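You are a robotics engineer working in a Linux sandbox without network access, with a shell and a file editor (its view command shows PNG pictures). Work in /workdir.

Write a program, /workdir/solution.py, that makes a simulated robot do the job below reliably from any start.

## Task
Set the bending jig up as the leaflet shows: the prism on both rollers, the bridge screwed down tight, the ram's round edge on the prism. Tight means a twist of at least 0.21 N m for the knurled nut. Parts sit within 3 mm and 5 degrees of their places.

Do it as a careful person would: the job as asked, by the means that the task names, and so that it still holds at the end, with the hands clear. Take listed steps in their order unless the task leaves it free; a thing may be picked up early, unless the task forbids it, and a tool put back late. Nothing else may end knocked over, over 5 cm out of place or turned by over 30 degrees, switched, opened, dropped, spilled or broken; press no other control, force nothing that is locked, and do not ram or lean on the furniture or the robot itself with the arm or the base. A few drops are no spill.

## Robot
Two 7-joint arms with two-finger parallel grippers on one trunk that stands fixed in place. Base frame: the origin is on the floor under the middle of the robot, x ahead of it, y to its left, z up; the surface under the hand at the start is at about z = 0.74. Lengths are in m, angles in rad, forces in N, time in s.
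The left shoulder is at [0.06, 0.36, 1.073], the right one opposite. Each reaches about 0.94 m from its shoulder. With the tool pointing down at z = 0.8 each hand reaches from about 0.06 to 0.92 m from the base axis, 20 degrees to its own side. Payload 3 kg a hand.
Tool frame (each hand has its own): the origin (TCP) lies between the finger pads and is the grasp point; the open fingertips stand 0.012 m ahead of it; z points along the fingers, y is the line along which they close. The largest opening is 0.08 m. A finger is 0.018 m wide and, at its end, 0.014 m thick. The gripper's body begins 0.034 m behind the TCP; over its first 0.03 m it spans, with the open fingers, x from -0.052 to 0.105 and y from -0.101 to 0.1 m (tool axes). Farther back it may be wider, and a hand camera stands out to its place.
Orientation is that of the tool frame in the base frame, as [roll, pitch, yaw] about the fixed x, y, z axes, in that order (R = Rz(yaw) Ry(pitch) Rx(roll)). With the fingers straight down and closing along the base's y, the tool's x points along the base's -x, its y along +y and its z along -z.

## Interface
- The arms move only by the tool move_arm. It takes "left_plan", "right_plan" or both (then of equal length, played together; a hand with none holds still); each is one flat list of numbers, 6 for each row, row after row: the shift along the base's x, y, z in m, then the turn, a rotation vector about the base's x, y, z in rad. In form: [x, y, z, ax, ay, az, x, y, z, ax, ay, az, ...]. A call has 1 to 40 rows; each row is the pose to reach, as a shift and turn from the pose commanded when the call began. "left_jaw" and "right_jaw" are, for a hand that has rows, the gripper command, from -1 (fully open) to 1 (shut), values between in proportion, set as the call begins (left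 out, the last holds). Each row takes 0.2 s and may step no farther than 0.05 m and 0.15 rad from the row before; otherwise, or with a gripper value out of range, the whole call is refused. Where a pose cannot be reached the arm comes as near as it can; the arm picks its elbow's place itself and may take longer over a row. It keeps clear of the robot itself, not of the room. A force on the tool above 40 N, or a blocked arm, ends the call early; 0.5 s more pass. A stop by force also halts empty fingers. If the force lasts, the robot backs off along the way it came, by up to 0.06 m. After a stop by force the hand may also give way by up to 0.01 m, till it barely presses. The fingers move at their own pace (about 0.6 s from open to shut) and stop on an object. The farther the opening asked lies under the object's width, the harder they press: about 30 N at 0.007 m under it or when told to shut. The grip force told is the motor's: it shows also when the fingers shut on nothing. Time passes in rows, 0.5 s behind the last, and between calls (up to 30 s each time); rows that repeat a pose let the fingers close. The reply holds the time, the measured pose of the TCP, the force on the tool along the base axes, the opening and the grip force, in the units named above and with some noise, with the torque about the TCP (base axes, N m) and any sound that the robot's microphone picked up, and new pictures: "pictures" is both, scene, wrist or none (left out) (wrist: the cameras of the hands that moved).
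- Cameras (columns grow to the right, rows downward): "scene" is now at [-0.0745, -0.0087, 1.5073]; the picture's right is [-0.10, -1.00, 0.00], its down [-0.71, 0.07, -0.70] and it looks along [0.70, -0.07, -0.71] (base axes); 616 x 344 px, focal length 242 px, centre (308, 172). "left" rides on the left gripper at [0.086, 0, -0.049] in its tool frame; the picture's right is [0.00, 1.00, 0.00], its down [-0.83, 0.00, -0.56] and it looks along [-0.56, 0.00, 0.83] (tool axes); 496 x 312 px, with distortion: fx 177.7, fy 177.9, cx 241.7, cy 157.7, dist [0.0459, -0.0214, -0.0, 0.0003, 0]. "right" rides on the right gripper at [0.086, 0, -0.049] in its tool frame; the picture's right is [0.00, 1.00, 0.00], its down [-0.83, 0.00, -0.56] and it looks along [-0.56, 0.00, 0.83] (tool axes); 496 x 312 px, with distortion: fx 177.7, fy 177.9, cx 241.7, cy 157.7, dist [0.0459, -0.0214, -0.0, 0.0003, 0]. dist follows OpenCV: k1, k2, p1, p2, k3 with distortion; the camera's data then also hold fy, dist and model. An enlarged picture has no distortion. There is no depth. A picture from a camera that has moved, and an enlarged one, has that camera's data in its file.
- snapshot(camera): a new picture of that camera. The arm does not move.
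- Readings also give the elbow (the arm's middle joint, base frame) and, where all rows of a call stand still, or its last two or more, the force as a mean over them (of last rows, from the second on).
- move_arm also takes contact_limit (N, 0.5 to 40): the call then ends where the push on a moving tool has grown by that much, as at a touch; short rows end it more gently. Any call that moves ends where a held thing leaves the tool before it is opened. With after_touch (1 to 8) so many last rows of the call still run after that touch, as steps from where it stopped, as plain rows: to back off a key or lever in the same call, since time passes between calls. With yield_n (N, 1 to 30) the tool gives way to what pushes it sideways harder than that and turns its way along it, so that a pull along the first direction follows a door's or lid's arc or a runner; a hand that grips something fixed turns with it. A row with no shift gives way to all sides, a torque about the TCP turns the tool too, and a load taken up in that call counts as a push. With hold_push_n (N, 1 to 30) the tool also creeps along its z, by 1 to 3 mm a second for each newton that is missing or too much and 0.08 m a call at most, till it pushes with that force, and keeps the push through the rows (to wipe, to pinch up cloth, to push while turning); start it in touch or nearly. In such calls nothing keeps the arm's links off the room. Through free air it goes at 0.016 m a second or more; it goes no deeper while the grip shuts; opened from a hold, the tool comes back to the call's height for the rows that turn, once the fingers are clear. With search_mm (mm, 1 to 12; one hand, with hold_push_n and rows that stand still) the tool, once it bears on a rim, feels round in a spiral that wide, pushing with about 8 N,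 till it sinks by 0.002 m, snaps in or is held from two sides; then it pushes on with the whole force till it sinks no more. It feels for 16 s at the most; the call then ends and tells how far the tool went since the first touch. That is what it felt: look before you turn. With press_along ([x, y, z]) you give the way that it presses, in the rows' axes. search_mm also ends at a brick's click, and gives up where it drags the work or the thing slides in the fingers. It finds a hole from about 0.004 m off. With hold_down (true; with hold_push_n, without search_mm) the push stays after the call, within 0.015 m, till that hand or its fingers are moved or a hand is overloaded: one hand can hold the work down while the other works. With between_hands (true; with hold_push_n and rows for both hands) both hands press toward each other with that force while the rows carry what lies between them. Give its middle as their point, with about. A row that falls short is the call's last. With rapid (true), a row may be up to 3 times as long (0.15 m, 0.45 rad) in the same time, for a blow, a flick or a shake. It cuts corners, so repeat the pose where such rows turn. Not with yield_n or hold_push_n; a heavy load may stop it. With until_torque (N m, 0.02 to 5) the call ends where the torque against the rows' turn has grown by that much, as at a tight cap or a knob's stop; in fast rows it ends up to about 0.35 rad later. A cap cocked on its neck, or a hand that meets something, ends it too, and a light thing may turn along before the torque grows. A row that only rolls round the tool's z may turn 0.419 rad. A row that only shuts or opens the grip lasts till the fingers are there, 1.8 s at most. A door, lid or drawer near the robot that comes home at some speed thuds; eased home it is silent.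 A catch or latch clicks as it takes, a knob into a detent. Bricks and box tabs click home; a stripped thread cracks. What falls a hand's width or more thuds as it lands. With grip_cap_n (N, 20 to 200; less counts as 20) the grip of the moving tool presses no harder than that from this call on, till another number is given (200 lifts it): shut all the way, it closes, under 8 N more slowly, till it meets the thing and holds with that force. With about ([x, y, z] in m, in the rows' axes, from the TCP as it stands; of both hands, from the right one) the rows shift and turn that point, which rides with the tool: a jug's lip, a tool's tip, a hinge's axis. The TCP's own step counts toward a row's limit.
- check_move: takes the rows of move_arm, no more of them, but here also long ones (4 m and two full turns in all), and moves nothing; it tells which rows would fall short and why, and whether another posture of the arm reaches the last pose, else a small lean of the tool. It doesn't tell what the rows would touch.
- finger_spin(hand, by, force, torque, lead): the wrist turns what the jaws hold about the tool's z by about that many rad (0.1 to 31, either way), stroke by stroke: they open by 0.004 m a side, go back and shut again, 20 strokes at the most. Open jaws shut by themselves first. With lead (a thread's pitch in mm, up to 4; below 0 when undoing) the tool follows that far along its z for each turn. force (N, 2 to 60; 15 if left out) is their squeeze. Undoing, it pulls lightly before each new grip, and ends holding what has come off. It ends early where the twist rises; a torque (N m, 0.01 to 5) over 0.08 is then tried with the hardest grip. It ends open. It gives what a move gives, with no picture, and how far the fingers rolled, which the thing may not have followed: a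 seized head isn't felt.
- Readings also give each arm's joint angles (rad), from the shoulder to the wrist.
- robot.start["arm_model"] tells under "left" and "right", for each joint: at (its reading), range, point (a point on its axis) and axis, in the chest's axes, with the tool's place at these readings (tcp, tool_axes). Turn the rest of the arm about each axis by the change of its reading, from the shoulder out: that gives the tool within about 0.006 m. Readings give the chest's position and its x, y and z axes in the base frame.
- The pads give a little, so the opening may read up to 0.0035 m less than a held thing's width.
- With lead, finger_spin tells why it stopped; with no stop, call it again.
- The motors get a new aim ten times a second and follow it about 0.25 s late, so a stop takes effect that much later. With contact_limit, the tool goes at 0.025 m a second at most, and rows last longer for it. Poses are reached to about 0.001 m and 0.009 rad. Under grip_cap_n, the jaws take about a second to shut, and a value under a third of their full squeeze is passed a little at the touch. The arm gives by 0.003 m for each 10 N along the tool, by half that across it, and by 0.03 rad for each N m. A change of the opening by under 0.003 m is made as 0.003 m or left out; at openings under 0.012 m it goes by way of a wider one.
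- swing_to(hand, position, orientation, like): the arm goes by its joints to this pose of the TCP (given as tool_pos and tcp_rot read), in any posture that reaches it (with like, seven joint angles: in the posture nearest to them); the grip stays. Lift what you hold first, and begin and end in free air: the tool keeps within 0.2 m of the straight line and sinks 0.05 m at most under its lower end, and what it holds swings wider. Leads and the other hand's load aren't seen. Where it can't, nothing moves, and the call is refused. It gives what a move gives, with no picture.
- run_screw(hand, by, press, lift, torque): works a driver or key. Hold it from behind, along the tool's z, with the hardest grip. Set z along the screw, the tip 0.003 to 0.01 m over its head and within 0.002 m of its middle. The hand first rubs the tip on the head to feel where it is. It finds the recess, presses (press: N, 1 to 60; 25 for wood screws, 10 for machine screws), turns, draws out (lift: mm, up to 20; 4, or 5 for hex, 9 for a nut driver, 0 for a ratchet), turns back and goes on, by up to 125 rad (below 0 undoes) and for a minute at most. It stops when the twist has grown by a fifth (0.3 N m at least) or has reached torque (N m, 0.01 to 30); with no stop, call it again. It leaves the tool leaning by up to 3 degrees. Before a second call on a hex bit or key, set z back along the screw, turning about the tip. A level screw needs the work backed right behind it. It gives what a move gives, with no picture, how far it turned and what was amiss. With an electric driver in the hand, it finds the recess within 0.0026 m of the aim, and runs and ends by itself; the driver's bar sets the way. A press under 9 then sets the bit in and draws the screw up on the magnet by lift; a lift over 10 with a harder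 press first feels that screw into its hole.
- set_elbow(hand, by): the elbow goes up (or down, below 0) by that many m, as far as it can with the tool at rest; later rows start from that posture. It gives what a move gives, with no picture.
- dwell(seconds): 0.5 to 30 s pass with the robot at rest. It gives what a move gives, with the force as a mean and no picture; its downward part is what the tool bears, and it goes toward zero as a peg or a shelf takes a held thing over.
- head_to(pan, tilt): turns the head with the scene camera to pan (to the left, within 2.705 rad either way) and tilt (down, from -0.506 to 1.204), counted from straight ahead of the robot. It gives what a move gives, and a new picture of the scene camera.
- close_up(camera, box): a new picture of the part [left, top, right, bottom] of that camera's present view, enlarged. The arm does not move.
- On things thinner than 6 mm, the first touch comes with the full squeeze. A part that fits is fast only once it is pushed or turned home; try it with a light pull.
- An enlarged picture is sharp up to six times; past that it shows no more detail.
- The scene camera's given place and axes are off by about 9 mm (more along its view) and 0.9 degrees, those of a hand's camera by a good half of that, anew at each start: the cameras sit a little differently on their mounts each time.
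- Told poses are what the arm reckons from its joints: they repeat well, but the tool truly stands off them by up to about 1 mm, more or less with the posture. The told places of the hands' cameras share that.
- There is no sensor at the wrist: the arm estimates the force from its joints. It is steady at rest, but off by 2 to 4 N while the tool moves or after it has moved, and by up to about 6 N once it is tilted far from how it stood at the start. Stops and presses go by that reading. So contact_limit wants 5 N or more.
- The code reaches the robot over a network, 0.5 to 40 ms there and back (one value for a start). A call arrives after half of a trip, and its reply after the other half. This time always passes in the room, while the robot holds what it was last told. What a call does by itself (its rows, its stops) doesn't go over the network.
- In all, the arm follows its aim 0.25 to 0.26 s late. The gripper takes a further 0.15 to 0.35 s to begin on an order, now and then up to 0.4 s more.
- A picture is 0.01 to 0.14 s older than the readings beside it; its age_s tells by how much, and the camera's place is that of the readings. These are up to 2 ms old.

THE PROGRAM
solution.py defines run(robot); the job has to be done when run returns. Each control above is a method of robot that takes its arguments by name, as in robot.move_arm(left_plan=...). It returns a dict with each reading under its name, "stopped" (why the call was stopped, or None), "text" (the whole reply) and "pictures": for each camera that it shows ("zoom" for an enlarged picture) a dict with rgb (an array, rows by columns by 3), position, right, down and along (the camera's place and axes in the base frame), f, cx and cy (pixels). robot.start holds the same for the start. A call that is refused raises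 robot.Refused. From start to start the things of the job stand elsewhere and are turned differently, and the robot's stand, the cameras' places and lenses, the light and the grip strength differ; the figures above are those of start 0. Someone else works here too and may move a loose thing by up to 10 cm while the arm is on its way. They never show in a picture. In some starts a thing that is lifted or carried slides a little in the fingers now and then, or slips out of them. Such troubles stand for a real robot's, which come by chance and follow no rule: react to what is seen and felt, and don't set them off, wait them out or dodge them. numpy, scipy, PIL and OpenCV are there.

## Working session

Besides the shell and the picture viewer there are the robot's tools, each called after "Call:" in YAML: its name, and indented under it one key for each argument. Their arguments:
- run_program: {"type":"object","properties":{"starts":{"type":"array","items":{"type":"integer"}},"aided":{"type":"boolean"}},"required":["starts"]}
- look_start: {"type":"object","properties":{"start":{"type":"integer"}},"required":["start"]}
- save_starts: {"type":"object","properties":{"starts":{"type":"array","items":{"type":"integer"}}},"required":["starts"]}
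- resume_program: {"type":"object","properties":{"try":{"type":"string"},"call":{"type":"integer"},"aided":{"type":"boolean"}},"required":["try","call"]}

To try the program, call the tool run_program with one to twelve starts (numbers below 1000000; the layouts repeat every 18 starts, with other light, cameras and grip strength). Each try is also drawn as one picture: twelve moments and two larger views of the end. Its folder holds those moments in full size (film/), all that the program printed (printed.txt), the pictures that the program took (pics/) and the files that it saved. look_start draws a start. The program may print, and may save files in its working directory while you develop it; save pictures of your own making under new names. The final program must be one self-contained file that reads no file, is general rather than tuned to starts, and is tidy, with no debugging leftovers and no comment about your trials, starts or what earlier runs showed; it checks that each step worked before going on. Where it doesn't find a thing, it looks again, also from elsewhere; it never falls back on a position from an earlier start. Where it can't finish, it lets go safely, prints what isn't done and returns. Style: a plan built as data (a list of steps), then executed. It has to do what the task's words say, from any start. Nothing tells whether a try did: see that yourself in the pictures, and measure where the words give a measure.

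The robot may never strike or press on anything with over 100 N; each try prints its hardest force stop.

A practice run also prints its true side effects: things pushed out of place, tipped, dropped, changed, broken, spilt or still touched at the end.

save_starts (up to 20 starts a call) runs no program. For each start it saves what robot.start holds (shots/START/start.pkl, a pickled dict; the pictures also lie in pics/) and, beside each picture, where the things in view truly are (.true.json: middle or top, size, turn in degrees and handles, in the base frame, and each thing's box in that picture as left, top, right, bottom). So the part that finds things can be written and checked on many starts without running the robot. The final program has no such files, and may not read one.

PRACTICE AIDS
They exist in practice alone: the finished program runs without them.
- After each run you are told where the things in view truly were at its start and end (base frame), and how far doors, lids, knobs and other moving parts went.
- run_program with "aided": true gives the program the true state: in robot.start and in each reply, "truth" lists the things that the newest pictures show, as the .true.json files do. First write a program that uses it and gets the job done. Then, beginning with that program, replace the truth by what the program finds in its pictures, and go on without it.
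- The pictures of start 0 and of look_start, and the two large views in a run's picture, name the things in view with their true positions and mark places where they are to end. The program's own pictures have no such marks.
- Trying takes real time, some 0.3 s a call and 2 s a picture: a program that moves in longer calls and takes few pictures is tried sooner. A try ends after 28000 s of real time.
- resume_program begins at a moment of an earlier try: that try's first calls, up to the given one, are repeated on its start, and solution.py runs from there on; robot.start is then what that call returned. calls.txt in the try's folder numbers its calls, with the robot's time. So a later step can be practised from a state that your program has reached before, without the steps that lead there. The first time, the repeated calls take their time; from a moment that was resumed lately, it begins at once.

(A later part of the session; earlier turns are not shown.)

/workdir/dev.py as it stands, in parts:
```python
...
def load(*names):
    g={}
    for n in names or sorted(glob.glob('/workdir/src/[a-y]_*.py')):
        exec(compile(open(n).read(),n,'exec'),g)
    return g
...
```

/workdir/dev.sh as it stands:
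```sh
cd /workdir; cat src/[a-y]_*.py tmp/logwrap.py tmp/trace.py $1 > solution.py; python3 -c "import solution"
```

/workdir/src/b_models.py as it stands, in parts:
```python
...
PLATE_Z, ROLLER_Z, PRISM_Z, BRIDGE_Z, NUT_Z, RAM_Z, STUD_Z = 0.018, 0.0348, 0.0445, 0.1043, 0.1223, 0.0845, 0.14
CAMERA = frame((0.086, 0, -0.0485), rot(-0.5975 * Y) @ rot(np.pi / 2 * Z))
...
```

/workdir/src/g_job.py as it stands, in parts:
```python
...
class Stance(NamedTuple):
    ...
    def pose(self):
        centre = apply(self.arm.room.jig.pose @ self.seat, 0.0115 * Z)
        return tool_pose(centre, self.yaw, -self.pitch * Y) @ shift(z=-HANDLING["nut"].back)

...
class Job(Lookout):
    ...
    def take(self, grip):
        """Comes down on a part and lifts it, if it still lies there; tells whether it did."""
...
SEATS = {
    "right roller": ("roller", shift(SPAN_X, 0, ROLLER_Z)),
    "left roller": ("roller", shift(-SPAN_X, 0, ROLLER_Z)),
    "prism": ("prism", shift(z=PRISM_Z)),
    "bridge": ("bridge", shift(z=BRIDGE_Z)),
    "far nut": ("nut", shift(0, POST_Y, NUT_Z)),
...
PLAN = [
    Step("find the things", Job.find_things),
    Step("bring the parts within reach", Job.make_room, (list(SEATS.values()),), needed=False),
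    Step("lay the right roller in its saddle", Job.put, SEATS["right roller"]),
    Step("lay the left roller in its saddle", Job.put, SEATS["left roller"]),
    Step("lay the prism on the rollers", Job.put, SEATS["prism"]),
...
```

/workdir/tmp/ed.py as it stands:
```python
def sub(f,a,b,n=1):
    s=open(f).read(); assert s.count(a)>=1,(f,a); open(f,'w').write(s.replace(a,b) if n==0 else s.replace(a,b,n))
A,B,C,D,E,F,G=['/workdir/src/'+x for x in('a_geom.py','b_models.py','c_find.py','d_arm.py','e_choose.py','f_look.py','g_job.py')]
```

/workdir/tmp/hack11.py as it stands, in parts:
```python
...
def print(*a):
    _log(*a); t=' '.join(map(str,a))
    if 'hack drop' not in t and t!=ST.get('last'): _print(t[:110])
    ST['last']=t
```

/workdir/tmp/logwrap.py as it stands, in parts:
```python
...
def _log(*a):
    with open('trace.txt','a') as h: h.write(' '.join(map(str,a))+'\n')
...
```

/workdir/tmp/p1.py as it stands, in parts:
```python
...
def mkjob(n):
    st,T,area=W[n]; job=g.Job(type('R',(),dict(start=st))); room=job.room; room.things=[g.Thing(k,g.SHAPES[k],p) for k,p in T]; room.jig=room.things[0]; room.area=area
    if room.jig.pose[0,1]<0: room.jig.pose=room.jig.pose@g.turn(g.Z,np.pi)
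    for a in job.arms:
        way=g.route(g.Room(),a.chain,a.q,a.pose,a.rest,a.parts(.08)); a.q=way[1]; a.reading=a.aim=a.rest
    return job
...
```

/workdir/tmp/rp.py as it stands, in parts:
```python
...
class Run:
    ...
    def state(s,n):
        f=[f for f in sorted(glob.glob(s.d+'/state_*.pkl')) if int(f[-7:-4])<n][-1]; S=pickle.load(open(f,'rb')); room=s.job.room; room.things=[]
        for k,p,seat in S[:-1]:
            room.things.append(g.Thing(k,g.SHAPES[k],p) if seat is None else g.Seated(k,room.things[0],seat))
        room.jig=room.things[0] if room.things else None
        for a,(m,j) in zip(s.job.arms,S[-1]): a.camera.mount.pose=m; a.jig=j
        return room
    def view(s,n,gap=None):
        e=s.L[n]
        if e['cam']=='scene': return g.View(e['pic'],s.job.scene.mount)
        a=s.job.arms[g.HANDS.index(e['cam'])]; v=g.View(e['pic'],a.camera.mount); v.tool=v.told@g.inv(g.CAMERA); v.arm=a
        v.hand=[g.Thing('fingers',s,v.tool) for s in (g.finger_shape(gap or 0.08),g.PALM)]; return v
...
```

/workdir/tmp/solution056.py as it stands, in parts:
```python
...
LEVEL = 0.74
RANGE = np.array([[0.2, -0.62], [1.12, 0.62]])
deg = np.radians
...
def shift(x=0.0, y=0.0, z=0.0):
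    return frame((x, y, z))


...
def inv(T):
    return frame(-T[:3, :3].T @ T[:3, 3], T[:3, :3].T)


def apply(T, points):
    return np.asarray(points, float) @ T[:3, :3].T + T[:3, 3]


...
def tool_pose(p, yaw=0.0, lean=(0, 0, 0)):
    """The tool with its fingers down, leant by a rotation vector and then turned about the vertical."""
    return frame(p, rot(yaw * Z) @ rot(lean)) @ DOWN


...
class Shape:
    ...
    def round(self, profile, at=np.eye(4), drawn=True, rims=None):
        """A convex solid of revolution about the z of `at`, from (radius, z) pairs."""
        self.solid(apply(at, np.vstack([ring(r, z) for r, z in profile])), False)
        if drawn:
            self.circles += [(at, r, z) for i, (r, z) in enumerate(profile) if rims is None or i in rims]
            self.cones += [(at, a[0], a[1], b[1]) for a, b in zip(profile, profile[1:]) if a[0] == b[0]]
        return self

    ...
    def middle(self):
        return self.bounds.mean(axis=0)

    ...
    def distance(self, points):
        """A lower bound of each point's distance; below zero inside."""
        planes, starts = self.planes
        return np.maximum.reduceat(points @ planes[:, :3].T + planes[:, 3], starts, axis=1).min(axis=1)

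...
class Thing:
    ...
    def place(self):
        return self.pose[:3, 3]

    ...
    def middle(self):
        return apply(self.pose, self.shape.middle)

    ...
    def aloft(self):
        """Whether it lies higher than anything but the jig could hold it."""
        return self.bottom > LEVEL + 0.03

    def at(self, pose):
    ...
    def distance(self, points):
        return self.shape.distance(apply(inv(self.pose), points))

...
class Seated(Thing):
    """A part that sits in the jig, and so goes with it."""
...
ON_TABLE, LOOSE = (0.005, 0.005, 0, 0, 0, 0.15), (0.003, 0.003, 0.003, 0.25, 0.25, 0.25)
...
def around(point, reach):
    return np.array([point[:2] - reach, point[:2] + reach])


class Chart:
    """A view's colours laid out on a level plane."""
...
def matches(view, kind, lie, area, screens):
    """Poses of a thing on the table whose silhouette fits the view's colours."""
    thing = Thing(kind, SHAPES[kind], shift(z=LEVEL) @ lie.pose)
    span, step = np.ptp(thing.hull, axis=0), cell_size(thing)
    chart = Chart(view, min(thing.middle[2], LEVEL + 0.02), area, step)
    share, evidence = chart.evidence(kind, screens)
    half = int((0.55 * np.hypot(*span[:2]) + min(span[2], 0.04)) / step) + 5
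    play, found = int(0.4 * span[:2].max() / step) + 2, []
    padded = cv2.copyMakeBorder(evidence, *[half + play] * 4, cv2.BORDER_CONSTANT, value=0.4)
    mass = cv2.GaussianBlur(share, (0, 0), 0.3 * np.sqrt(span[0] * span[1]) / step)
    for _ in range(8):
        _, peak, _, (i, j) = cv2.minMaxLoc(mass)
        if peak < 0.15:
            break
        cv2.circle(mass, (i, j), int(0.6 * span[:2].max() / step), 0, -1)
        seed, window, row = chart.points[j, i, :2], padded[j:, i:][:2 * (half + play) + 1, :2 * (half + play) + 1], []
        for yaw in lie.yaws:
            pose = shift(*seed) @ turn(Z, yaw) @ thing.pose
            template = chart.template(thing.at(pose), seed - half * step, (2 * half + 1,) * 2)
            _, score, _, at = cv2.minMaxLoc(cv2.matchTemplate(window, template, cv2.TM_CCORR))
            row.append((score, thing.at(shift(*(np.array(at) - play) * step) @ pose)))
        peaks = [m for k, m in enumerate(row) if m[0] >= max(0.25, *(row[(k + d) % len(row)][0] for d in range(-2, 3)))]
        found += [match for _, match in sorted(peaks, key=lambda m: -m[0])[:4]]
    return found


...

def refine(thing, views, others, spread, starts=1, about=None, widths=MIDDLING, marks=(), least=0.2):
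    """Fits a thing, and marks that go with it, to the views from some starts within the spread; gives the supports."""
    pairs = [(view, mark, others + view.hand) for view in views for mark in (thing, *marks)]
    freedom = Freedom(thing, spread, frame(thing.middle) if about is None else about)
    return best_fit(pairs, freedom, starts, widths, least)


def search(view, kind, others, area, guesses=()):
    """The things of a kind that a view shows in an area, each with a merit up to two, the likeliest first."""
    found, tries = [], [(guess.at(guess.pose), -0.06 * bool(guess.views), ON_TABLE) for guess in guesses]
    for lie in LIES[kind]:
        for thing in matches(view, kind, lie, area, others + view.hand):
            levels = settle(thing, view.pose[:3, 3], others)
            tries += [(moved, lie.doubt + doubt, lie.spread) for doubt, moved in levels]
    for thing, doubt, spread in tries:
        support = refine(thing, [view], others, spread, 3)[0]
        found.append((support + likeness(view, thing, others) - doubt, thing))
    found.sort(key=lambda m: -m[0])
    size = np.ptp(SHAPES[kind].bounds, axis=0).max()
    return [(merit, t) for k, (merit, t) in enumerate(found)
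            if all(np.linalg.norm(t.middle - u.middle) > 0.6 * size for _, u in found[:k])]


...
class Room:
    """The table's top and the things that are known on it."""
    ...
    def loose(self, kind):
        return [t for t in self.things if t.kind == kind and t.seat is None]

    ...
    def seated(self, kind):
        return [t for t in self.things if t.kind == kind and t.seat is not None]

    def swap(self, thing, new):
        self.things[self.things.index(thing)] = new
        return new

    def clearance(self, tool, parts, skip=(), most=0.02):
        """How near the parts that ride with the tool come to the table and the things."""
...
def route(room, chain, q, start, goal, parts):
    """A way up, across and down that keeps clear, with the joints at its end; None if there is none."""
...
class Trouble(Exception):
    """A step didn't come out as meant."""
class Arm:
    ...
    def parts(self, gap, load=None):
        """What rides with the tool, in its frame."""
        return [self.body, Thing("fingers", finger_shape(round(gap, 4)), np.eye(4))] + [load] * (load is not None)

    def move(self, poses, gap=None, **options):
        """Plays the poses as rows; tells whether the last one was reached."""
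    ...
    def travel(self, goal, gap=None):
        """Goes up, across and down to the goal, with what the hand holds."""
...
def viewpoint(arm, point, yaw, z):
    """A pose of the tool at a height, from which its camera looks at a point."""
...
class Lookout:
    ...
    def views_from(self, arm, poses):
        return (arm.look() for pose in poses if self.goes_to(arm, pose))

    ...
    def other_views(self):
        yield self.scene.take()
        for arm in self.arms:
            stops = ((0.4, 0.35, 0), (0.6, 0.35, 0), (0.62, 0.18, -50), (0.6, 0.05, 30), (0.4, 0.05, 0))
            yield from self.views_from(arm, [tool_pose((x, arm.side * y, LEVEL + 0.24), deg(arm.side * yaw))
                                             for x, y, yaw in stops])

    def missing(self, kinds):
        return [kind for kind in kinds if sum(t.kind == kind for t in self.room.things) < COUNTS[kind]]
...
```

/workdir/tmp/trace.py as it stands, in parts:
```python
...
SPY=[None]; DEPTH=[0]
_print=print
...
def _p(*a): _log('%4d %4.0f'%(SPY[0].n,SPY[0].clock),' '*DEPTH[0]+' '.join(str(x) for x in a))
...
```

```bash
cd /workdir/tmp; cat > e64.py <<'E'
from ed import *
sub(C,'''    chart = Chart(view, min(thing.middle[2], LEVEL + 0.02), area, step)
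''','''    chart = Chart(view, min(thing.middle[2], thing.bottom + 0.02), area, step)
''')
sub(C,'''def refine(thing, views, others''','''def perched(view, lie, area, others):
    """Poses of a nut on top of the prism in the jig whose silhouette fits the view's colours."""
    for prism in (other for other in others if other.kind == "prism" and other.seat is not None):
        lifted = lie._replace(pose=shift(z=RAM_Z) @ lie.pose)
        for nut in matches(view, "nut", lifted, around(prism.middle, 0.1), others + view.hand):
            foot = np.r_[nut.middle[:2], nut.bottom - 0.004]
            if prism.distance(foot[None]) < 0.002 and ((area[0] < foot[:2]) & (foot[:2] < area[1])).all():
                yield nut


def refine(thing, views, others''')
sub(C,'''    for thing, doubt, spread in tries:
''','''        if kind == "nut" and lie.spread is ON_TABLE:
            tries += [(nut, lie.doubt, lie.spread) for nut in perched(view, lie, area, others)]
    for thing, doubt, spread in tries:
''')
sub(F,'''        yield self.scene.take()
        for arm in self.arms:
''','''        yield self.scene.take()
        for arm in self.arms if self.room.seated("prism") else ():
            behind = apply(self.room.jig.pose, (-0.035 * arm.side, 0.04, 0.04))
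            poses = [viewpoint(arm, behind, deg(-yaw * arm.side), LEVEL + 0.2) for yaw in (90, 75, 60)]
            yield from itertools.islice(self.views_from(arm, poses), 1)
        for arm in self.arms:
''')
E
python3 e64.py; cat > k5.py <<'E'
from p1 import *
globals().update({k:v for k,v in G.items() if not k.startswith('__') and k not in('run','print','pickle','time')})
for n in range(18):
    job=mkjob(n); room,arms=job.room,job.arms
    for kind,seat in list(SEATS.values())[:5]: room.swap(room.loose(kind)[0],Seated(kind,room.jig,seat))
    out=[]
    for arm in arms:
        behind = apply(room.jig.pose, (-0.035 * arm.side, 0.04, 0.04))
        for yaw in (90,75,60):
            T=viewpoint(arm, behind, deg(-yaw * arm.side), LEVEL + 0.2)
            if route(room, arm.chain, arm.q, arm.pose, T, arm.parts(0.08)):
                out.append('%s %d eye %s clr %.0f'%(arm.hand,yaw,np.round(1000*apply(inv(room.jig.pose),(T@CAMERA)[:3,3])),1000*room.clearance(T,arm.parts(.08),most=.05))); break
        else: out.append(arm.hand+' none')
    print(n,np.round(room.jig.place,2),np.round(behind,2),out)
E
OMP_NUM_THREADS=1 python3 k5.py
cat > k6.py <<'E'
from rp import *
import time
globals().update({k:v for k,v in G.items() if not k.startswith('__') and k not in('run','print','pickle','time')})
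for name,lo,hi in (('057_start0',160,204),('057_start13',200,208)):
    r=Run(name); room=r.state(lo+1); room.things=[t for t in room.things if not(t.kind=='nut' and t.seat is None)]
    print(name,[(t.kind,t.seat is not None) for t in room.things])
    for n in sorted(r.L):
        if lo<n<=hi:
            v=r.view(n); t0=time.time()
            if v.rgb is None: continue
            f=search(v,'nut',room.things,RANGE)
            print(n,r.L[n]['cam'],np.round(v.pose[:3,3],2),[(round(m,2),np.round(t.middle*1000).tolist()) for m,t in f[:3] if m>.7],'%.1fs'%(time.time()-t0),flush=True)
E
OMP_NUM_THREADS=1 timeout 250 python3 k6.py
```

```text
0 [ 0.76 -0.01  0.74] [ 0.8  -0.05  0.78] ['left 90 eye [-223.   40.  233.] clr 50', 'right 90 eye [177.  40. 248.] clr 40']
1 [0.71 0.04 0.74] [0.75 0.01 0.78] ['left 90 eye [-177.   40.  248.] clr 50', 'right 90 eye [177.  40. 248.] clr 50']
2 [0.66 0.04 0.74] [0.7  0.01 0.78] ['left 90 eye [-177.   40.  248.] clr 35', 'right 90 eye [177.  40. 248.] clr 33']
3 [ 0.66 -0.01  0.74] [ 0.7  -0.04  0.78] ['left 90 eye [-177.   40.  248.] clr 50', 'right 90 eye [177.  40. 248.] clr 50']
4 [ 0.66 -0.06  0.74] [ 0.7  -0.09  0.78] ['left 90 eye [-177.   40.  248.] clr 50', 'right 90 eye [177.  40. 248.] clr 50']
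5 [ 0.76 -0.01  0.74] [ 0.8  -0.04  0.78] ['left 90 eye [-223.   40.  233.] clr 50', 'right 90 eye [177.  40. 248.] clr 50']
6 [ 0.76 -0.11  0.74] [ 0.8  -0.14  0.78] ['left 90 eye [-280.   39.  216.] clr 50', 'right 90 eye [177.  40. 248.] clr 50']
7 [ 0.66 -0.06  0.74] [ 0.7  -0.1   0.78] ['left 90 eye [-177.   40.  248.] clr 50', 'right 90 eye [177.  40. 248.] clr 50']
8 [0.71 0.04 0.74] [0.75 0.01 0.78] ['left 90 eye [-177.   40.  248.] clr 50', 'right 90 eye [177.  40. 248.] clr 50']
9 [0.71 0.09 0.74] [0.75 0.06 0.78] ['left 90 eye [-177.   41.  248.] clr 50', 'right 90 eye [177.  39. 248.] clr 50']
10 [ 0.66 -0.01  0.74] [ 0.7  -0.05  0.78] ['left 90 eye [-177.   40.  248.] clr 50', 'right 90 eye [177.  40. 248.] clr 50']
11 [0.66 0.04 0.74] [0.7  0.01 0.78] ['left 90 eye [-177.   41.  248.] clr 50', 'right 90 eye [177.  39. 248.] clr 50']
12 [0.71 0.04 0.74] [0.75 0.01 0.78] ['left 90 eye [-177.   40.  248.] clr 50', 'right 90 eye [177.  40. 248.] clr 50']
13 [ 0.61 -0.11  0.74] [ 0.65 -0.15  0.78] ['left 90 eye [-177.   39.  248.] clr 50', 'right 90 eye [177.  41. 248.] clr 50']
14 [0.71 0.04 0.74] [0.75 0.01 0.78] ['left 90 eye [-177.   40.  248.] clr 50', 'right 90 eye [177.  40. 248.] clr 50']
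15 [ 0.71 -0.01  0.74] [ 0.75 -0.05  0.78] ['left 90 eye [-177.   40.  248.] clr 50', 'right 90 eye [177.  40. 248.] clr 50']
16 [0.71 0.04 0.74] [0.75 0.   0.78] ['left 90 eye [-177.   40.  248.] clr 50', 'right 90 eye [177.  40. 248.] clr 47']
17 [ 0.61 -0.01  0.74] [ 0.65 -0.04  0.78] ['left 90 eye [-177.   41.  248.] clr 50', 'right 90 eye [177.  39. 248.] clr 50']
057_start0 [('jig', False), ('leaflet', False), ('roller', True), ('roller', True), ('prism', True), ('bridge', True), ('board', False), ('holder', False), ('ram', False)]
164 scene [-0.07 -0.01  1.51] [(np.float64(1.61), [821.0, 144.0, 747.0]), (1.56, [772.0, 40.0, 832.0]), (np.float64(1.5), [876.0, 46.0, 750.0])] 8.0s
165 scene [-0.07 -0.01  1.51] [(np.float64(1.62), [821.0, 144.0, 747.0]), (1.57, [772.0, 40.0, 832.0]), (np.float64(1.57), [880.0, 46.0, 747.0])] 7.6s
166 scene [-0.07 -0.01  1.51] [] 2.3s
167 scene [-0.07 -0.01  1.51] [(np.float64(1.8), [820.0, 145.0, 747.0]), (1.61, [773.0, 40.0, 832.0]), (np.float64(1.08), [880.0, 46.0, 747.0])] 8.1s
168 scene [-0.07 -0.01  1.51] [(np.float64(1.82), [820.0, 145.0, 747.0]), (1.63, [772.0, 40.0, 832.0]), (np.float64(1.13), [879.0, 47.0, 747.0])] 8.0s
169 scene [-0.07 -0.01  1.51] [(np.float64(1.29), [812.0, 143.0, 754.0]), (np.float64(0.86), [870.0, 50.0, 752.0])] 3.5s
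170 scene [-0.07 -0.01  1.51] [(np.float64(1.8), [820.0, 145.0, 747.0]), (1.61, [773.0, 40.0, 832.0]), (np.float64(1.08), [880.0, 46.0, 747.0])] 8.1s
172 left [0.31 0.35 1.02] [] 2.6s
174 left [0.51 0.35 1.02] [(np.float64(1.61), [816.0, 137.0, 747.0])] 6.1s
175 left [0.51 0.35 1.02] [(np.float64(1.84), [815.0, 137.0, 747.0])] 8.0s
177 left [0.56 0.25 1.02] [(np.float64(1.69), [815.0, 137.0, 747.0]), (np.float64(1.38), [854.0, -52.0, 747.0]), (1.18, [769.0, 34.0, 832.0])] 6.9s
178 left [0.56 0.25 1.02] [(1.37, [769.0, 34.0, 832.0]), (np.float64(0.82), [851.0, -55.0, 747.0])] 6.8s
179 left [0.56 0.25 1.02] [(np.float64(1.8), [815.0, 137.0, 747.0])] 7.3s
181 left [0.53 0.   1.02] [(np.float64(1.5), [815.0, 136.0, 747.0]), (1.49, [769.0, 34.0, 832.0]), (np.float64(1.42), [871.0, 50.0, 752.0])] 8.3s
182 left [0.52 0.   1.02] [(1.58, [769.0, 34.0, 832.0]), (np.float64(1.4), [815.0, 136.0, 747.0]), (np.float64(0.8), [870.0, 59.0, 754.0])] 9.3s
183 left [0.52 0.   1.02] [(np.float64(1.8), [815.0, 136.0, 747.0]), (1.42, [769.0, 34.0, 832.0]), (np.float64(0.84), [866.0, 48.0, 754.0])] 9.1s
185 left [0.31 0.05 1.02] [(np.float64(1.47), [805.0, 136.0, 753.0])] 5.7s
186 left [0.31 0.05 1.02] [(np.float64(1.73), [813.0, 136.0, 747.0])] 8.3s
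192 right [ 0.32 -0.35  1.03] [] 2.5s
193 right [ 0.32 -0.35  1.03] [] 2.5s
195 right [ 0.52 -0.35  1.03] [] 2.3s
197 right [ 0.57 -0.24  1.03] [] 2.3s
199 right [ 0.53 -0.01  1.03] [(np.float64(1.69), [816.0, 138.0, 747.0]), (1.59, [770.0, 34.0, 832.0]), (np.float64(1.15), [875.0, 57.0, 747.0])] 8.0s
200 right [ 0.53 -0.01  1.03] [(np.float64(1.83), [815.0, 138.0, 747.0])] 8.2s
201 right [ 0.53 -0.01  1.03] [(1.71, [769.0, 35.0, 832.0]), (np.float64(0.76), [870.0, 40.0, 754.0]), (np.float64(0.73), [871.0, 59.0, 753.0])] 9.6s
203 right [ 0.32 -0.05  1.03] [(np.float64(1.3), [804.0, 134.0, 752.0])] 5.5s
204 right [ 0.32 -0.05  1.03] [(np.float64(1.56), [812.0, 137.0, 747.0])] 7.9s
057_start13 [('jig', False), ('leaflet', False), ('roller', True), ('roller', True), ('prism', True), ('bridge', True), ('board', False), ('holder', False), ('ram', False)]
204 scene [-0.08 -0.    1.5 ] [(np.float64(1.72), [712.0, -69.0, 747.0]), (np.float64(1.65), [741.0, 206.0, 753.0]), (1.64, [622.0, -60.0, 832.0])] 10.1s
205 scene [-0.08 -0.    1.5 ] [(np.float64(1.71), [712.0, -68.0, 747.0]), (1.63, [622.0, -61.0, 832.0]), (np.float64(1.62), [741.0, 206.0, 753.0])] 9.9s
206 scene [-0.08 -0.    1.5 ] [] 2.6s
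207 scene [-0.08 -0.    1.5 ] [(1.79, [622.0, -61.0, 832.0]), (np.float64(1.68), [740.0, 205.0, 755.0]), (np.float64(1.43), [713.0, -68.0, 747.0])] 9.6s
208 scene [-0.08 -0.    1.5 ] [(1.78, [622.0, -60.0, 832.0]), (np.float64(1.71), [734.0, 204.0, 755.0]), (np.float64(1.47), [712.0, -68.0, 747.0])] 9.7s
```

```bash
cd /workdir/tmp; cat > e65.py <<'E'
from ed import *
sub(A,'''        """Whether it lies higher than anything but the jig could hold it."""
        return self.bottom > LEVEL + 0.03
''','''        """Whether it hangs in the jig, at a height where no search looks for it."""
        height = self.bottom - LEVEL
        return height > 0.03 and not (self.kind == "nut" and abs(height - RAM_Z) < 0.005)
''')
sub(C,'''            tries += [(nut, lie.doubt, lie.spread) for nut in perched(view, lie, area, others)]
''','''            nuts = perched(view, lie, area, others)  # favoured, as they also pass for nuts behind the jig
            tries += [(nut, lie.doubt - 0.15, lie.spread) for nut in nuts]
''')
sub(F,'''            poses = [viewpoint(arm, behind, deg(-yaw * arm.side), LEVEL + 0.2) for yaw in (90, 75, 60)]
            yield from itertools.islice(self.views_from(arm, poses), 1)
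''','''            yield from self.views_from(arm, [viewpoint(arm, behind, deg(-90 * arm.side), LEVEL + 0.2)])
''')
E
python3 e65.py; cat > hack12.py <<'E'

import os
RNG=np.random.default_rng(int.from_bytes(os.urandom(4),'little')); ST=dict(done=False)
_aim=Job.aim
def _aim2(self,arm,seat):
    if arm.load.kind=='nut' and not ST['done']:
        jig=self.room.jig.pose; k=int(1000*abs(self.room.jig.place[:2]).sum()+1000*abs(self.room.loose('ram')[0].place[0]))
        for _ in range(40):
            s=RNG.choice([-1,1]); top=RNG.random()<.4
            c=(s*RNG.uniform(.04,.07),RNG.uniform(-.005,.012),.112) if top else (s*RNG.uniform(.036,.06),RNG.uniform(.046,.05),.125)
            T=tool_pose(apply(jig,c),RNG.uniform(-1.6,1.6),-deg(RNG.uniform(0,10))*Y)
            if self.room.clearance(T,arm.parts(.05,arm.load))>.003 and route(self.room,arm.chain,arm.q,arm.pose,T,arm.parts(.05,arm.load)):
                arm.travel(T); ST['done']=True; arm.move([arm.wanted]*3,arm.width+0.012)
                _log('   [%d t=0] STOP hack: the held thing left the tool'%SPY[0].n); _p('move False HACK',np.round(np.array(c)*1000))
                arm.load=None; raise Trouble('hack drop')
    return _aim(self,arm,seat)
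Job.aim=_aim2
_fetch=Job.fetch
def _fetch2(self,kind,seat):
    if kind=='nut' and ST['done'] and not ST.get('got'):
        nuts=self.room.loose('nut'); far=[t for t in nuts if np.linalg.norm(t.middle-ST['other'])<.03]
        for t in far: t.seat=np.eye(4)
        try: return _fetch(self,kind,seat)
        finally:
            for t in far: t.seat=None
    arm=_fetch(self,kind,seat)
    if kind=='nut': ST['other']=self.room.loose('nut')[0].middle
    return arm
Job.fetch=_fetch2
_seated=Room.seated
Room.seated=lambda self,kind:[t for t in _seated(self,kind) if isinstance(t,Seated)]
PLAN[:]=[s for s in PLAN if 'screw' not in s.name and 'ram' not in s.name and 'near' not in s.name and 'reach' not in s.name]
def print(*a):
    _log(*a); t=' '.join(map(str,a))
    if 'hack drop' not in t and t!=ST.get('last'): _print(t[:110])
    ST['last']=t
E
cd ..; sh dev.sh tmp/hack12.py; cat tmp/trace.py | head -60
```

```text
def _pv(T): return np.round(np.r_[T[:3,3]*1000,np.degrees(rotvec(T))],1).tolist()
def _ds(T):
    y,l=yaw_and_lean(T); return '%s yaw %.0f lean %.0f'%(np.round(T[:3,3]*1000,1).tolist(),np.degrees(y),np.degrees(np.linalg.norm(l)))
SPY=[None]; DEPTH=[0]
_print=print
def print(*a): _log(*a); _print(' '.join(map(str,a))[:110])
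def _p(*a): _log('%4d %4.0f'%(SPY[0].n,SPY[0].clock),' '*DEPTH[0]+' '.join(str(x) for x in a))
def _err(t):
    tr=[x for x in (SPY[0].truth or []) if KINDS.get(x['name'])==t.kind]
    if not tr and t.kind in('jig','leaflet'): tr=[x for x in (SPY[0].start.get('truth') or []) if KINDS.get(x['name'])==t.kind]
    if not tr: return ''
    u=min(tr,key=lambda x:np.linalg.norm(np.array(x['centre'])-t.middle))
    return 'err %s tilt %s'%(np.round((t.middle-u['centre'])*1000,1).tolist(),u['tilt'])
def _th(t): return '%s %s yaw %.0f tilt %.0f %s'%(t.kind,np.round(t.middle*1000,1).tolist(),np.degrees(heading(t.pose[:,0])),np.degrees(angle_between(t.pose[:3,2],Z)),_err(t))
def _wrap(cls,name,after=None,before=None):
    f=getattr(cls,name) if cls else globals()[name]
    def w(*a,**k):
        old=SPY[0].tag; SPY[0].tag=name
        if before: _p(name,'>',before(*a,**k))
        DEPTH[0]+=1; t0=time.process_time()
        try: r=f(*a,**k)
        finally: DEPTH[0]-=1; SPY[0].tag=old
        if after:
            s=after(r,*a,**k)
            if s is not None: _p(name,s,'(cpu %.0f)'%(time.process_time()-t0) if time.process_time()-t0>8 else '')
        return r
    if cls: setattr(cls,name,w)
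    else: globals()[name]=w
LAST=[None]
def _ref(r,*a,**k): LAST[0]=np.round(r,2).tolist()
_wrap(None,'refine',_ref)
_wrap(None,'calibrate',lambda r,v,j,*a:'%s mount %s jig %s'%(np.round(r,2),_pv(v[0].mount.pose),_th(j)))
_wrap(None,'choose_grip',lambda r,*a,**k:r and '%s %s > %s op %.0f %s'%(r.arm.hand,_ds(r.grasp),_ds(r.goal@r.pose),r.opening*1000,'rough' if a[4:] else '') or 'NONE')
_wrap(None,'choose_stance',lambda r,*a:'%s %s'%(r[0].hand,np.degrees(r[2:]).round()))
_wrap(None,'misfit',lambda r,t,p:'%.1f mm %.1f deg %s sup %s'%(r[0]*1000,np.degrees(r[1]),np.round((t.middle-t.at(p).middle)*1000,1),LAST[0]))
_wrap(Lookout,'survey',lambda r,s,k:'\n      '.join(['']+[_th(t) for t in s.room.things if t.kind in k and t.seat is None]))
_wrap(Lookout,'measure',lambda r,s,p,v,gs:'%s %s %s'%(r,np.round([supports([Edges(w,p,.001,s.room.besides(p)+w.hand)])[0] for w in (p.views if r else [v])],2).tolist(),_th(p))); _wrap(Lookout,'study',lambda *a:'done',lambda *a:''); _wrap(Job,'push',lambda *a:'done',lambda *a:'')
_wrap(None,'choose_push',lambda r,*a,**k:r and '%s %s by %s'%(r.arm.hand,_ds(r.grasp),np.round((r.goal-r.part.pose)[:3,3],3)) or 'NONE')
_wrap(Lookout,'measure_load',lambda r,s,a,v:'%s %s %s'%(LAST[0],_pv(a.load.pose),_err(a.load.at(v.tool@a.load.pose))))
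_wrap(Lookout,'measure_jig',lambda r,s,a,v,*x:'%s d %s %s tool %s'%(LAST[0],_pv(inv(a.jig)@s.room.jig.pose),_err(s.room.jig),_ds(v[0].tool)))
_wrap(Lookout,'inspect',lambda r,*a:'%s %s'%(r[0],'' if r[0] else _th(r[1])))
_wrap(Lookout,'follow_nut',lambda r,s,a,n:'gap %.1f %s h %.1f d %s'%(a.gap*1000,LAST[0],(n.seat[2,3]-NUT_Z)*1000,np.round((n.jig.place-a.jig[:3,3])*1000,1)[:2]))
_wrap(Job,'stroke',lambda r,s,st,q:'turn %.1f met %s grip %s'%(st.yaw-r[0].yaw,r[1] and round(r[1],1),SPY[0].grip))
_wrap(None,'stray_roller',lambda r,v,j,o:r and '%s local %s'%(_th(r),np.round(apply(inv(j.pose),r.middle)*1000)) or 'none')
_wrap(Lookout,'check_jig',lambda r,s:'%s %s'%(LAST[0],_th(s.room.jig)))
_wrap(Job,'hover',lambda r,*a:r); _wrap(Job,'take',lambda r,s,g:'%s gap %.1f'%(r,g.arm.gap*1000))
_wrap(Job,'aim',lambda r,*a:_ds(r)); _wrap(Job,'insert',lambda r,s,a,seat:'%s F %s'%(_ds(a.pose),a.force))
_wrap(Job,'recover',lambda *a:'done',lambda *a:''); _wrap(Job,'set_down',lambda *a:'done',lambda *a:''); _wrap(Arm,"relax",lambda r,a,q,T:"%s wanted %s"%(a.q,q is not None and q.round(2))); _wrap(Job,"nudge",lambda r,*a:r)
_wrap(Arm,'move',lambda r,a,p,*x,**k:None if r and 'hold_push_n' not in k or 'torque grew' in (a.stop or '') else '%s %s rows %d at %s short %.1f mm %.2f F %s T %s q %s'%(r,k,len(p),_ds(a.pose),apart(a.pose,p[-1])[0]*1000,apart(a.pose,p[-1])[1],a.force,a.torque,a.q.round(2)))
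for _i,_s in enumerate(PLAN):
    def _mk(s):
        def f(job,*a):
            _p('=====',s.name)
            try: pickle.dump([(t.kind,t.pose,t.seat) for t in job.room.things]+[[(x.camera.mount.pose,x.jig) for x in job.arms]],open('state_%03d.pkl'%SPY[0].n,'wb'))
            except Exception as e: print(e)
            try: return s.action(job,*a)
            except Exception as e:
                if not isinstance(e,Trouble): _log(traceback.format_exc())
                raise
        return f
```

Call:
run_program:
  starts: [0,1,2,8,9,10,19,26]
  aided: true

```text
start 0: the program ran to its end; ended at 311 s after 168 calls; force stops 0; side effects: none; picture: runs/058_start0/film.png
truly, at the start (base frame, m): support roller middle [0.646, 0.282, 0.761], turned -101.0 degrees; support roller middle [0.635, 0.222, 0.761], turned -101.0 degrees; concrete prism middle [0.63, -0.34, 0.76], turned 69.0 degrees; blue bridge middle [0.751, -0.205, 0.749], turned 106.0 degrees; loading ram middle [0.535, -0.081, 0.75], turned -71.0 degrees; knurled nut middle [0.53, 0.081, 0.747], turned -88.0 degrees; knurled nut middle [0.815, 0.137, 0.747], turned 62.0 degrees; parts board middle [0.675, 0.245, 0.75], turned -101.0 degrees; wooden holder middle [0.793, -0.3, 0.754], turned -90.0 degrees; bending jig base middle [0.758, -0.01, 0.81], turned -90.0 degrees
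truly, at the end (base frame, m): support roller middle [0.758, 0.039, 0.78], turned -90.0 degrees; concrete prism middle [0.758, -0.011, 0.805], turned 90.0 degrees; blue bridge middle [0.758, -0.01, 0.854], turned 90.0 degrees; loading ram middle [0.535, -0.081, 0.75], turned -71.0 degrees; knurled nut middle [0.806, -0.01, 0.878], turned -98.0 degrees; knurled nut middle [0.815, 0.137, 0.747], turned 62.0 degrees
The jig is set up.

start 1: the program ran to its end; ended at 358 s after 201 calls; force stops 0; side effects: none; picture: runs/058_start1/film.png
truly, at the start (base frame, m): support roller middle [0.655, 0.299, 0.761], turned -91.0 degrees; support roller middle [0.654, 0.238, 0.761], turned -91.0 degrees; concrete prism middle [0.817, -0.364, 0.76], turned 148.0 degrees; blue bridge middle [0.512, 0.127, 0.749], turned 4.0 degrees; loading ram middle [0.444, -0.13, 0.75], turned -117.0 degrees; knurled nut middle [0.49, 0.232, 0.747], turned 171.0 degrees; knurled nut middle [0.516, 0.337, 0.747], turned 3.0 degrees; parts board middle [0.69, 0.268, 0.75], turned -91.0 degrees; wooden holder middle [0.743, -0.25, 0.754], turned -90.0 degrees; bending jig base middle [0.708, 0.04, 0.81], turned -90.0 degrees
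truly, at the end (base frame, m): support roller middle [0.709, 0.09, 0.78], turned -90.0 degrees; concrete prism middle [0.709, 0.039, 0.805], turned -90.0 degrees; blue bridge middle [0.708, 0.039, 0.854], turned 90.0 degrees; loading ram middle [0.444, -0.13, 0.75], turned -117.0 degrees; knurled nut middle [0.49, 0.232, 0.747], turned 171.0 degrees; knurled nut middle [0.756, 0.04, 0.878], turned 147.0 degrees; parts board middle [0.69, 0.269, 0.75], turned -91.0 degrees
The jig is set up.

start 2: the program ran to its end; ended at 326 s after 181 calls; force stops 0; side effects: none; picture: runs/058_start2/film.png
truly, at the start (base frame, m): support roller middle [0.586, 0.299, 0.761], turned -105.0 degrees; support roller middle [0.57, 0.239, 0.761], turned -105.0 degrees; concrete prism middle [0.431, -0.095, 0.76], turned 49.0 degrees; blue bridge middle [0.567, -0.286, 0.749], turned -65.0 degrees; loading ram middle [0.722, -0.158, 0.75], turned -151.0 degrees; knurled nut middle [0.652, 0.328, 0.752], turned 175.0 degrees; knurled nut middle [0.639, -0.097, 0.747], turned 94.0 degrees; parts board middle [0.612, 0.26, 0.75], turned -105.0 degrees; wooden holder middle [0.693, -0.25, 0.754], turned -90.0 degrees; bending jig base middle [0.658, 0.04, 0.81], turned -90.0 degrees; leaflet middle [0.853, 0.144, 0.873], turned -91.0 degrees
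truly, at the end (base frame, m): support roller middle [0.659, 0.089, 0.78], turned -90.0 degrees; concrete prism middle [0.659, 0.04, 0.805], turned 90.0 degrees; blue bridge middle [0.658, 0.04, 0.854], turned -90.0 degrees; loading ram middle [0.722, -0.158, 0.75], turned -151.0 degrees; knurled nut middle [0.706, 0.04, 0.878], turned 94.0 degrees; parts board middle [0.611, 0.26, 0.75], turned -105.0 degrees
The jig is set up.

start 8: the program ran to its end; ended at 665 s after 245 calls; force stops 0; side effects: none; picture: runs/058_start8/film.png
truly, at the start (base frame, m): support roller middle [0.689, 0.294, 0.761], turned -89.0 degrees; support roller middle [0.69, 0.233, 0.761], turned -89.0 degrees; concrete prism middle [0.599, -0.202, 0.76], turned 32.0 degrees; blue bridge middle [0.781, -0.147, 0.749], turned 57.0 degrees; loading ram middle [0.569, -0.064, 0.75], turned 59.0 degrees; knurled nut middle [0.533, 0.306, 0.747], turned 119.0 degrees; knurled nut middle [0.851, 0.27, 0.747], turned -29.0 degrees; wooden holder middle [0.743, -0.25, 0.754], turned -90.0 degrees; bending jig base middle [0.708, 0.04, 0.81], turned -90.0 degrees
truly, at the end (base frame, m): support roller middle [0.708, -0.01, 0.78], turned -90.0 degrees; support roller middle [0.709, 0.09, 0.78], turned -90.0 degrees; concrete prism middle [0.708, 0.039, 0.805], turned 90.0 degrees; blue bridge middle [0.708, 0.04, 0.854], turned 90.0 degrees; loading ram middle [0.569, -0.064, 0.75], turned 59.0 degrees; knurled nut middle [0.88, -0.008, 0.747], turned 113.0 degrees; knurled nut middle [0.851, 0.27, 0.747], turned -29.0 degrees
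set a nut on the far post: the nut can't be taken where it lies
Not done: set a nut on the far post; take the hands clear

start 9: the program ran to its end; ended at 492 s after 207 calls; force stops 0; side effects: none; picture: runs/058_start9/film.png
truly, at the start (base frame, m): support roller middle [0.7, 0.343, 0.761], turned -90.0 degrees; support roller middle [0.7, 0.282, 0.761], turned -90.0 degrees; concrete prism middle [0.629, -0.151, 0.76], turned 98.0 degrees; blue bridge middle [0.804, -0.114, 0.749], turned -96.0 degrees; loading ram middle [0.529, -0.093, 0.75], turned -45.0 degrees; knurled nut middle [0.587, 0.162, 0.747], turned 35.0 degrees; knurled nut middle [0.609, 0.412, 0.747], turned -28.0 degrees; wooden holder middle [0.743, -0.2, 0.754], turned -90.0 degrees; bending jig base middle [0.708, 0.09, 0.81], turned -90.0 degrees; parts board middle [0.735, 0.312, 0.75], turned -90.0 degrees
truly, at the end (base frame, m): concrete prism middle [0.709, 0.09, 0.805], turned 90.0 degrees; blue bridge middle [0.708, 0.09, 0.854], turned -90.0 degrees; loading ram middle [0.529, -0.093, 0.75], turned -45.0 degrees; knurled nut middle [0.587, 0.162, 0.747], turned 35.0 degrees; knurled nut middle [0.756, 0.09, 0.878], turned -15.0 degrees
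The jig is set up.

start 10: the program ran to its end; ended at 323 s after 184 calls; force stops 0; side effects: none; picture: runs/058_start10/film.png
truly, at the start (base frame, m): support roller middle [0.645, 0.287, 0.761], turned -103.0 degrees; support roller middle [0.632, 0.227, 0.761], turned -103.0 degrees; concrete prism middle [0.498, -0.177, 0.76], turned 72.0 degrees; blue bridge middle [0.633, -0.182, 0.749], turned 80.0 degrees; loading ram middle [0.668, -0.413, 0.75], turned 95.0 degrees; knurled nut middle [0.462, 0.264, 0.747], turned -79.0 degrees; knurled nut middle [0.712, 0.119, 0.747], turned -12.0 degrees; parts board middle [0.673, 0.249, 0.75], turned -103.0 degrees; wooden holder middle [0.693, -0.3, 0.754], turned -90.0 degrees; bending jig base middle [0.658, -0.01, 0.81], turned -90.0 degrees; leaflet middle [0.91, 0.015, 0.873], turned -94.0 degrees
truly, at the end (base frame, m): concrete prism middle [0.658, -0.01, 0.805], turned 90.0 degrees; blue bridge middle [0.658, -0.01, 0.854], turned 90.0 degrees; loading ram middle [0.668, -0.413, 0.75], turned 95.0 degrees; knurled nut middle [0.706, -0.01, 0.878], turned -53.0 degrees; knurled nut middle [0.712, 0.119, 0.747], turned -12.0 degrees; wooden holder middle [0.693, -0.3, 0.754], turned -90.0 degrees; parts board middle [0.673, 0.251, 0.75], turned -103.0 degrees
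The jig is set up.

start 19: the program ran to its end; ended at 315 s after 170 calls; force stops 0; side effects: none; picture: runs/058_start19/film.png
truly, at the start (base frame, m): support roller middle [0.655, 0.299, 0.761], turned -91.0 degrees; support roller middle [0.654, 0.238, 0.761], turned -91.0 degrees; concrete prism middle [0.817, -0.364, 0.76], turned 148.0 degrees; blue bridge middle [0.512, 0.127, 0.749], turned 4.0 degrees; loading ram middle [0.444, -0.13, 0.75], turned -117.0 degrees; knurled nut middle [0.49, 0.232, 0.747], turned 171.0 degrees; knurled nut middle [0.516, 0.337, 0.747], turned 3.0 degrees; parts board middle [0.69, 0.268, 0.75], turned -91.0 degrees; wooden holder middle [0.743, -0.25, 0.754], turned -90.0 degrees; bending jig base middle [0.708, 0.04, 0.81], turned -90.0 degrees
truly, at the end (base frame, m): support roller middle [0.709, 0.09, 0.78], turned -90.0 degrees; concrete prism middle [0.709, 0.039, 0.805], turned -90.0 degrees; blue bridge middle [0.708, 0.04, 0.854], turned 90.0 degrees; loading ram middle [0.444, -0.13, 0.75], turned -117.0 degrees; knurled nut middle [0.49, 0.232, 0.747], turned 171.0 degrees; knurled nut middle [0.756, 0.04, 0.878], turned -90.0 degrees; parts board middle [0.69, 0.27, 0.75], turned -91.0 degrees
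The jig is set up.

start 26: the program ran to its end; ended at 310 s after 171 calls; force stops 0; side effects: none; picture: runs/058_start26/film.png
truly, at the start (base frame, m): support roller middle [0.689, 0.294, 0.761], turned -89.0 degrees; support roller middle [0.69, 0.233, 0.761], turned -89.0 degrees; concrete prism middle [0.599, -0.202, 0.76], turned 32.0 degrees; blue bridge middle [0.781, -0.147, 0.749], turned 57.0 degrees; loading ram middle [0.569, -0.064, 0.75], turned 59.0 degrees; knurled nut middle [0.533, 0.306, 0.747], turned 119.0 degrees; knurled nut middle [0.851, 0.27, 0.747], turned -29.0 degrees; parts board middle [0.725, 0.264, 0.75], turned -89.0 degrees; wooden holder middle [0.743, -0.25, 0.754], turned -90.0 degrees; bending jig base middle [0.708, 0.04, 0.81], turned -90.0 degrees
truly, at the end (base frame, m): support roller middle [0.709, 0.09, 0.78], turned -90.0 degrees; concrete prism middle [0.707, 0.039, 0.805], turned 90.0 degrees; blue bridge middle [0.708, 0.04, 0.854], turned 90.0 degrees; loading ram middle [0.569, -0.064, 0.75], turned 59.0 degrees; knurled nut middle [0.756, 0.04, 0.878], turned 159.0 degrees; knurled nut middle [0.851, 0.27, 0.747], turned -29.0 degrees
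The jig is set up.
```

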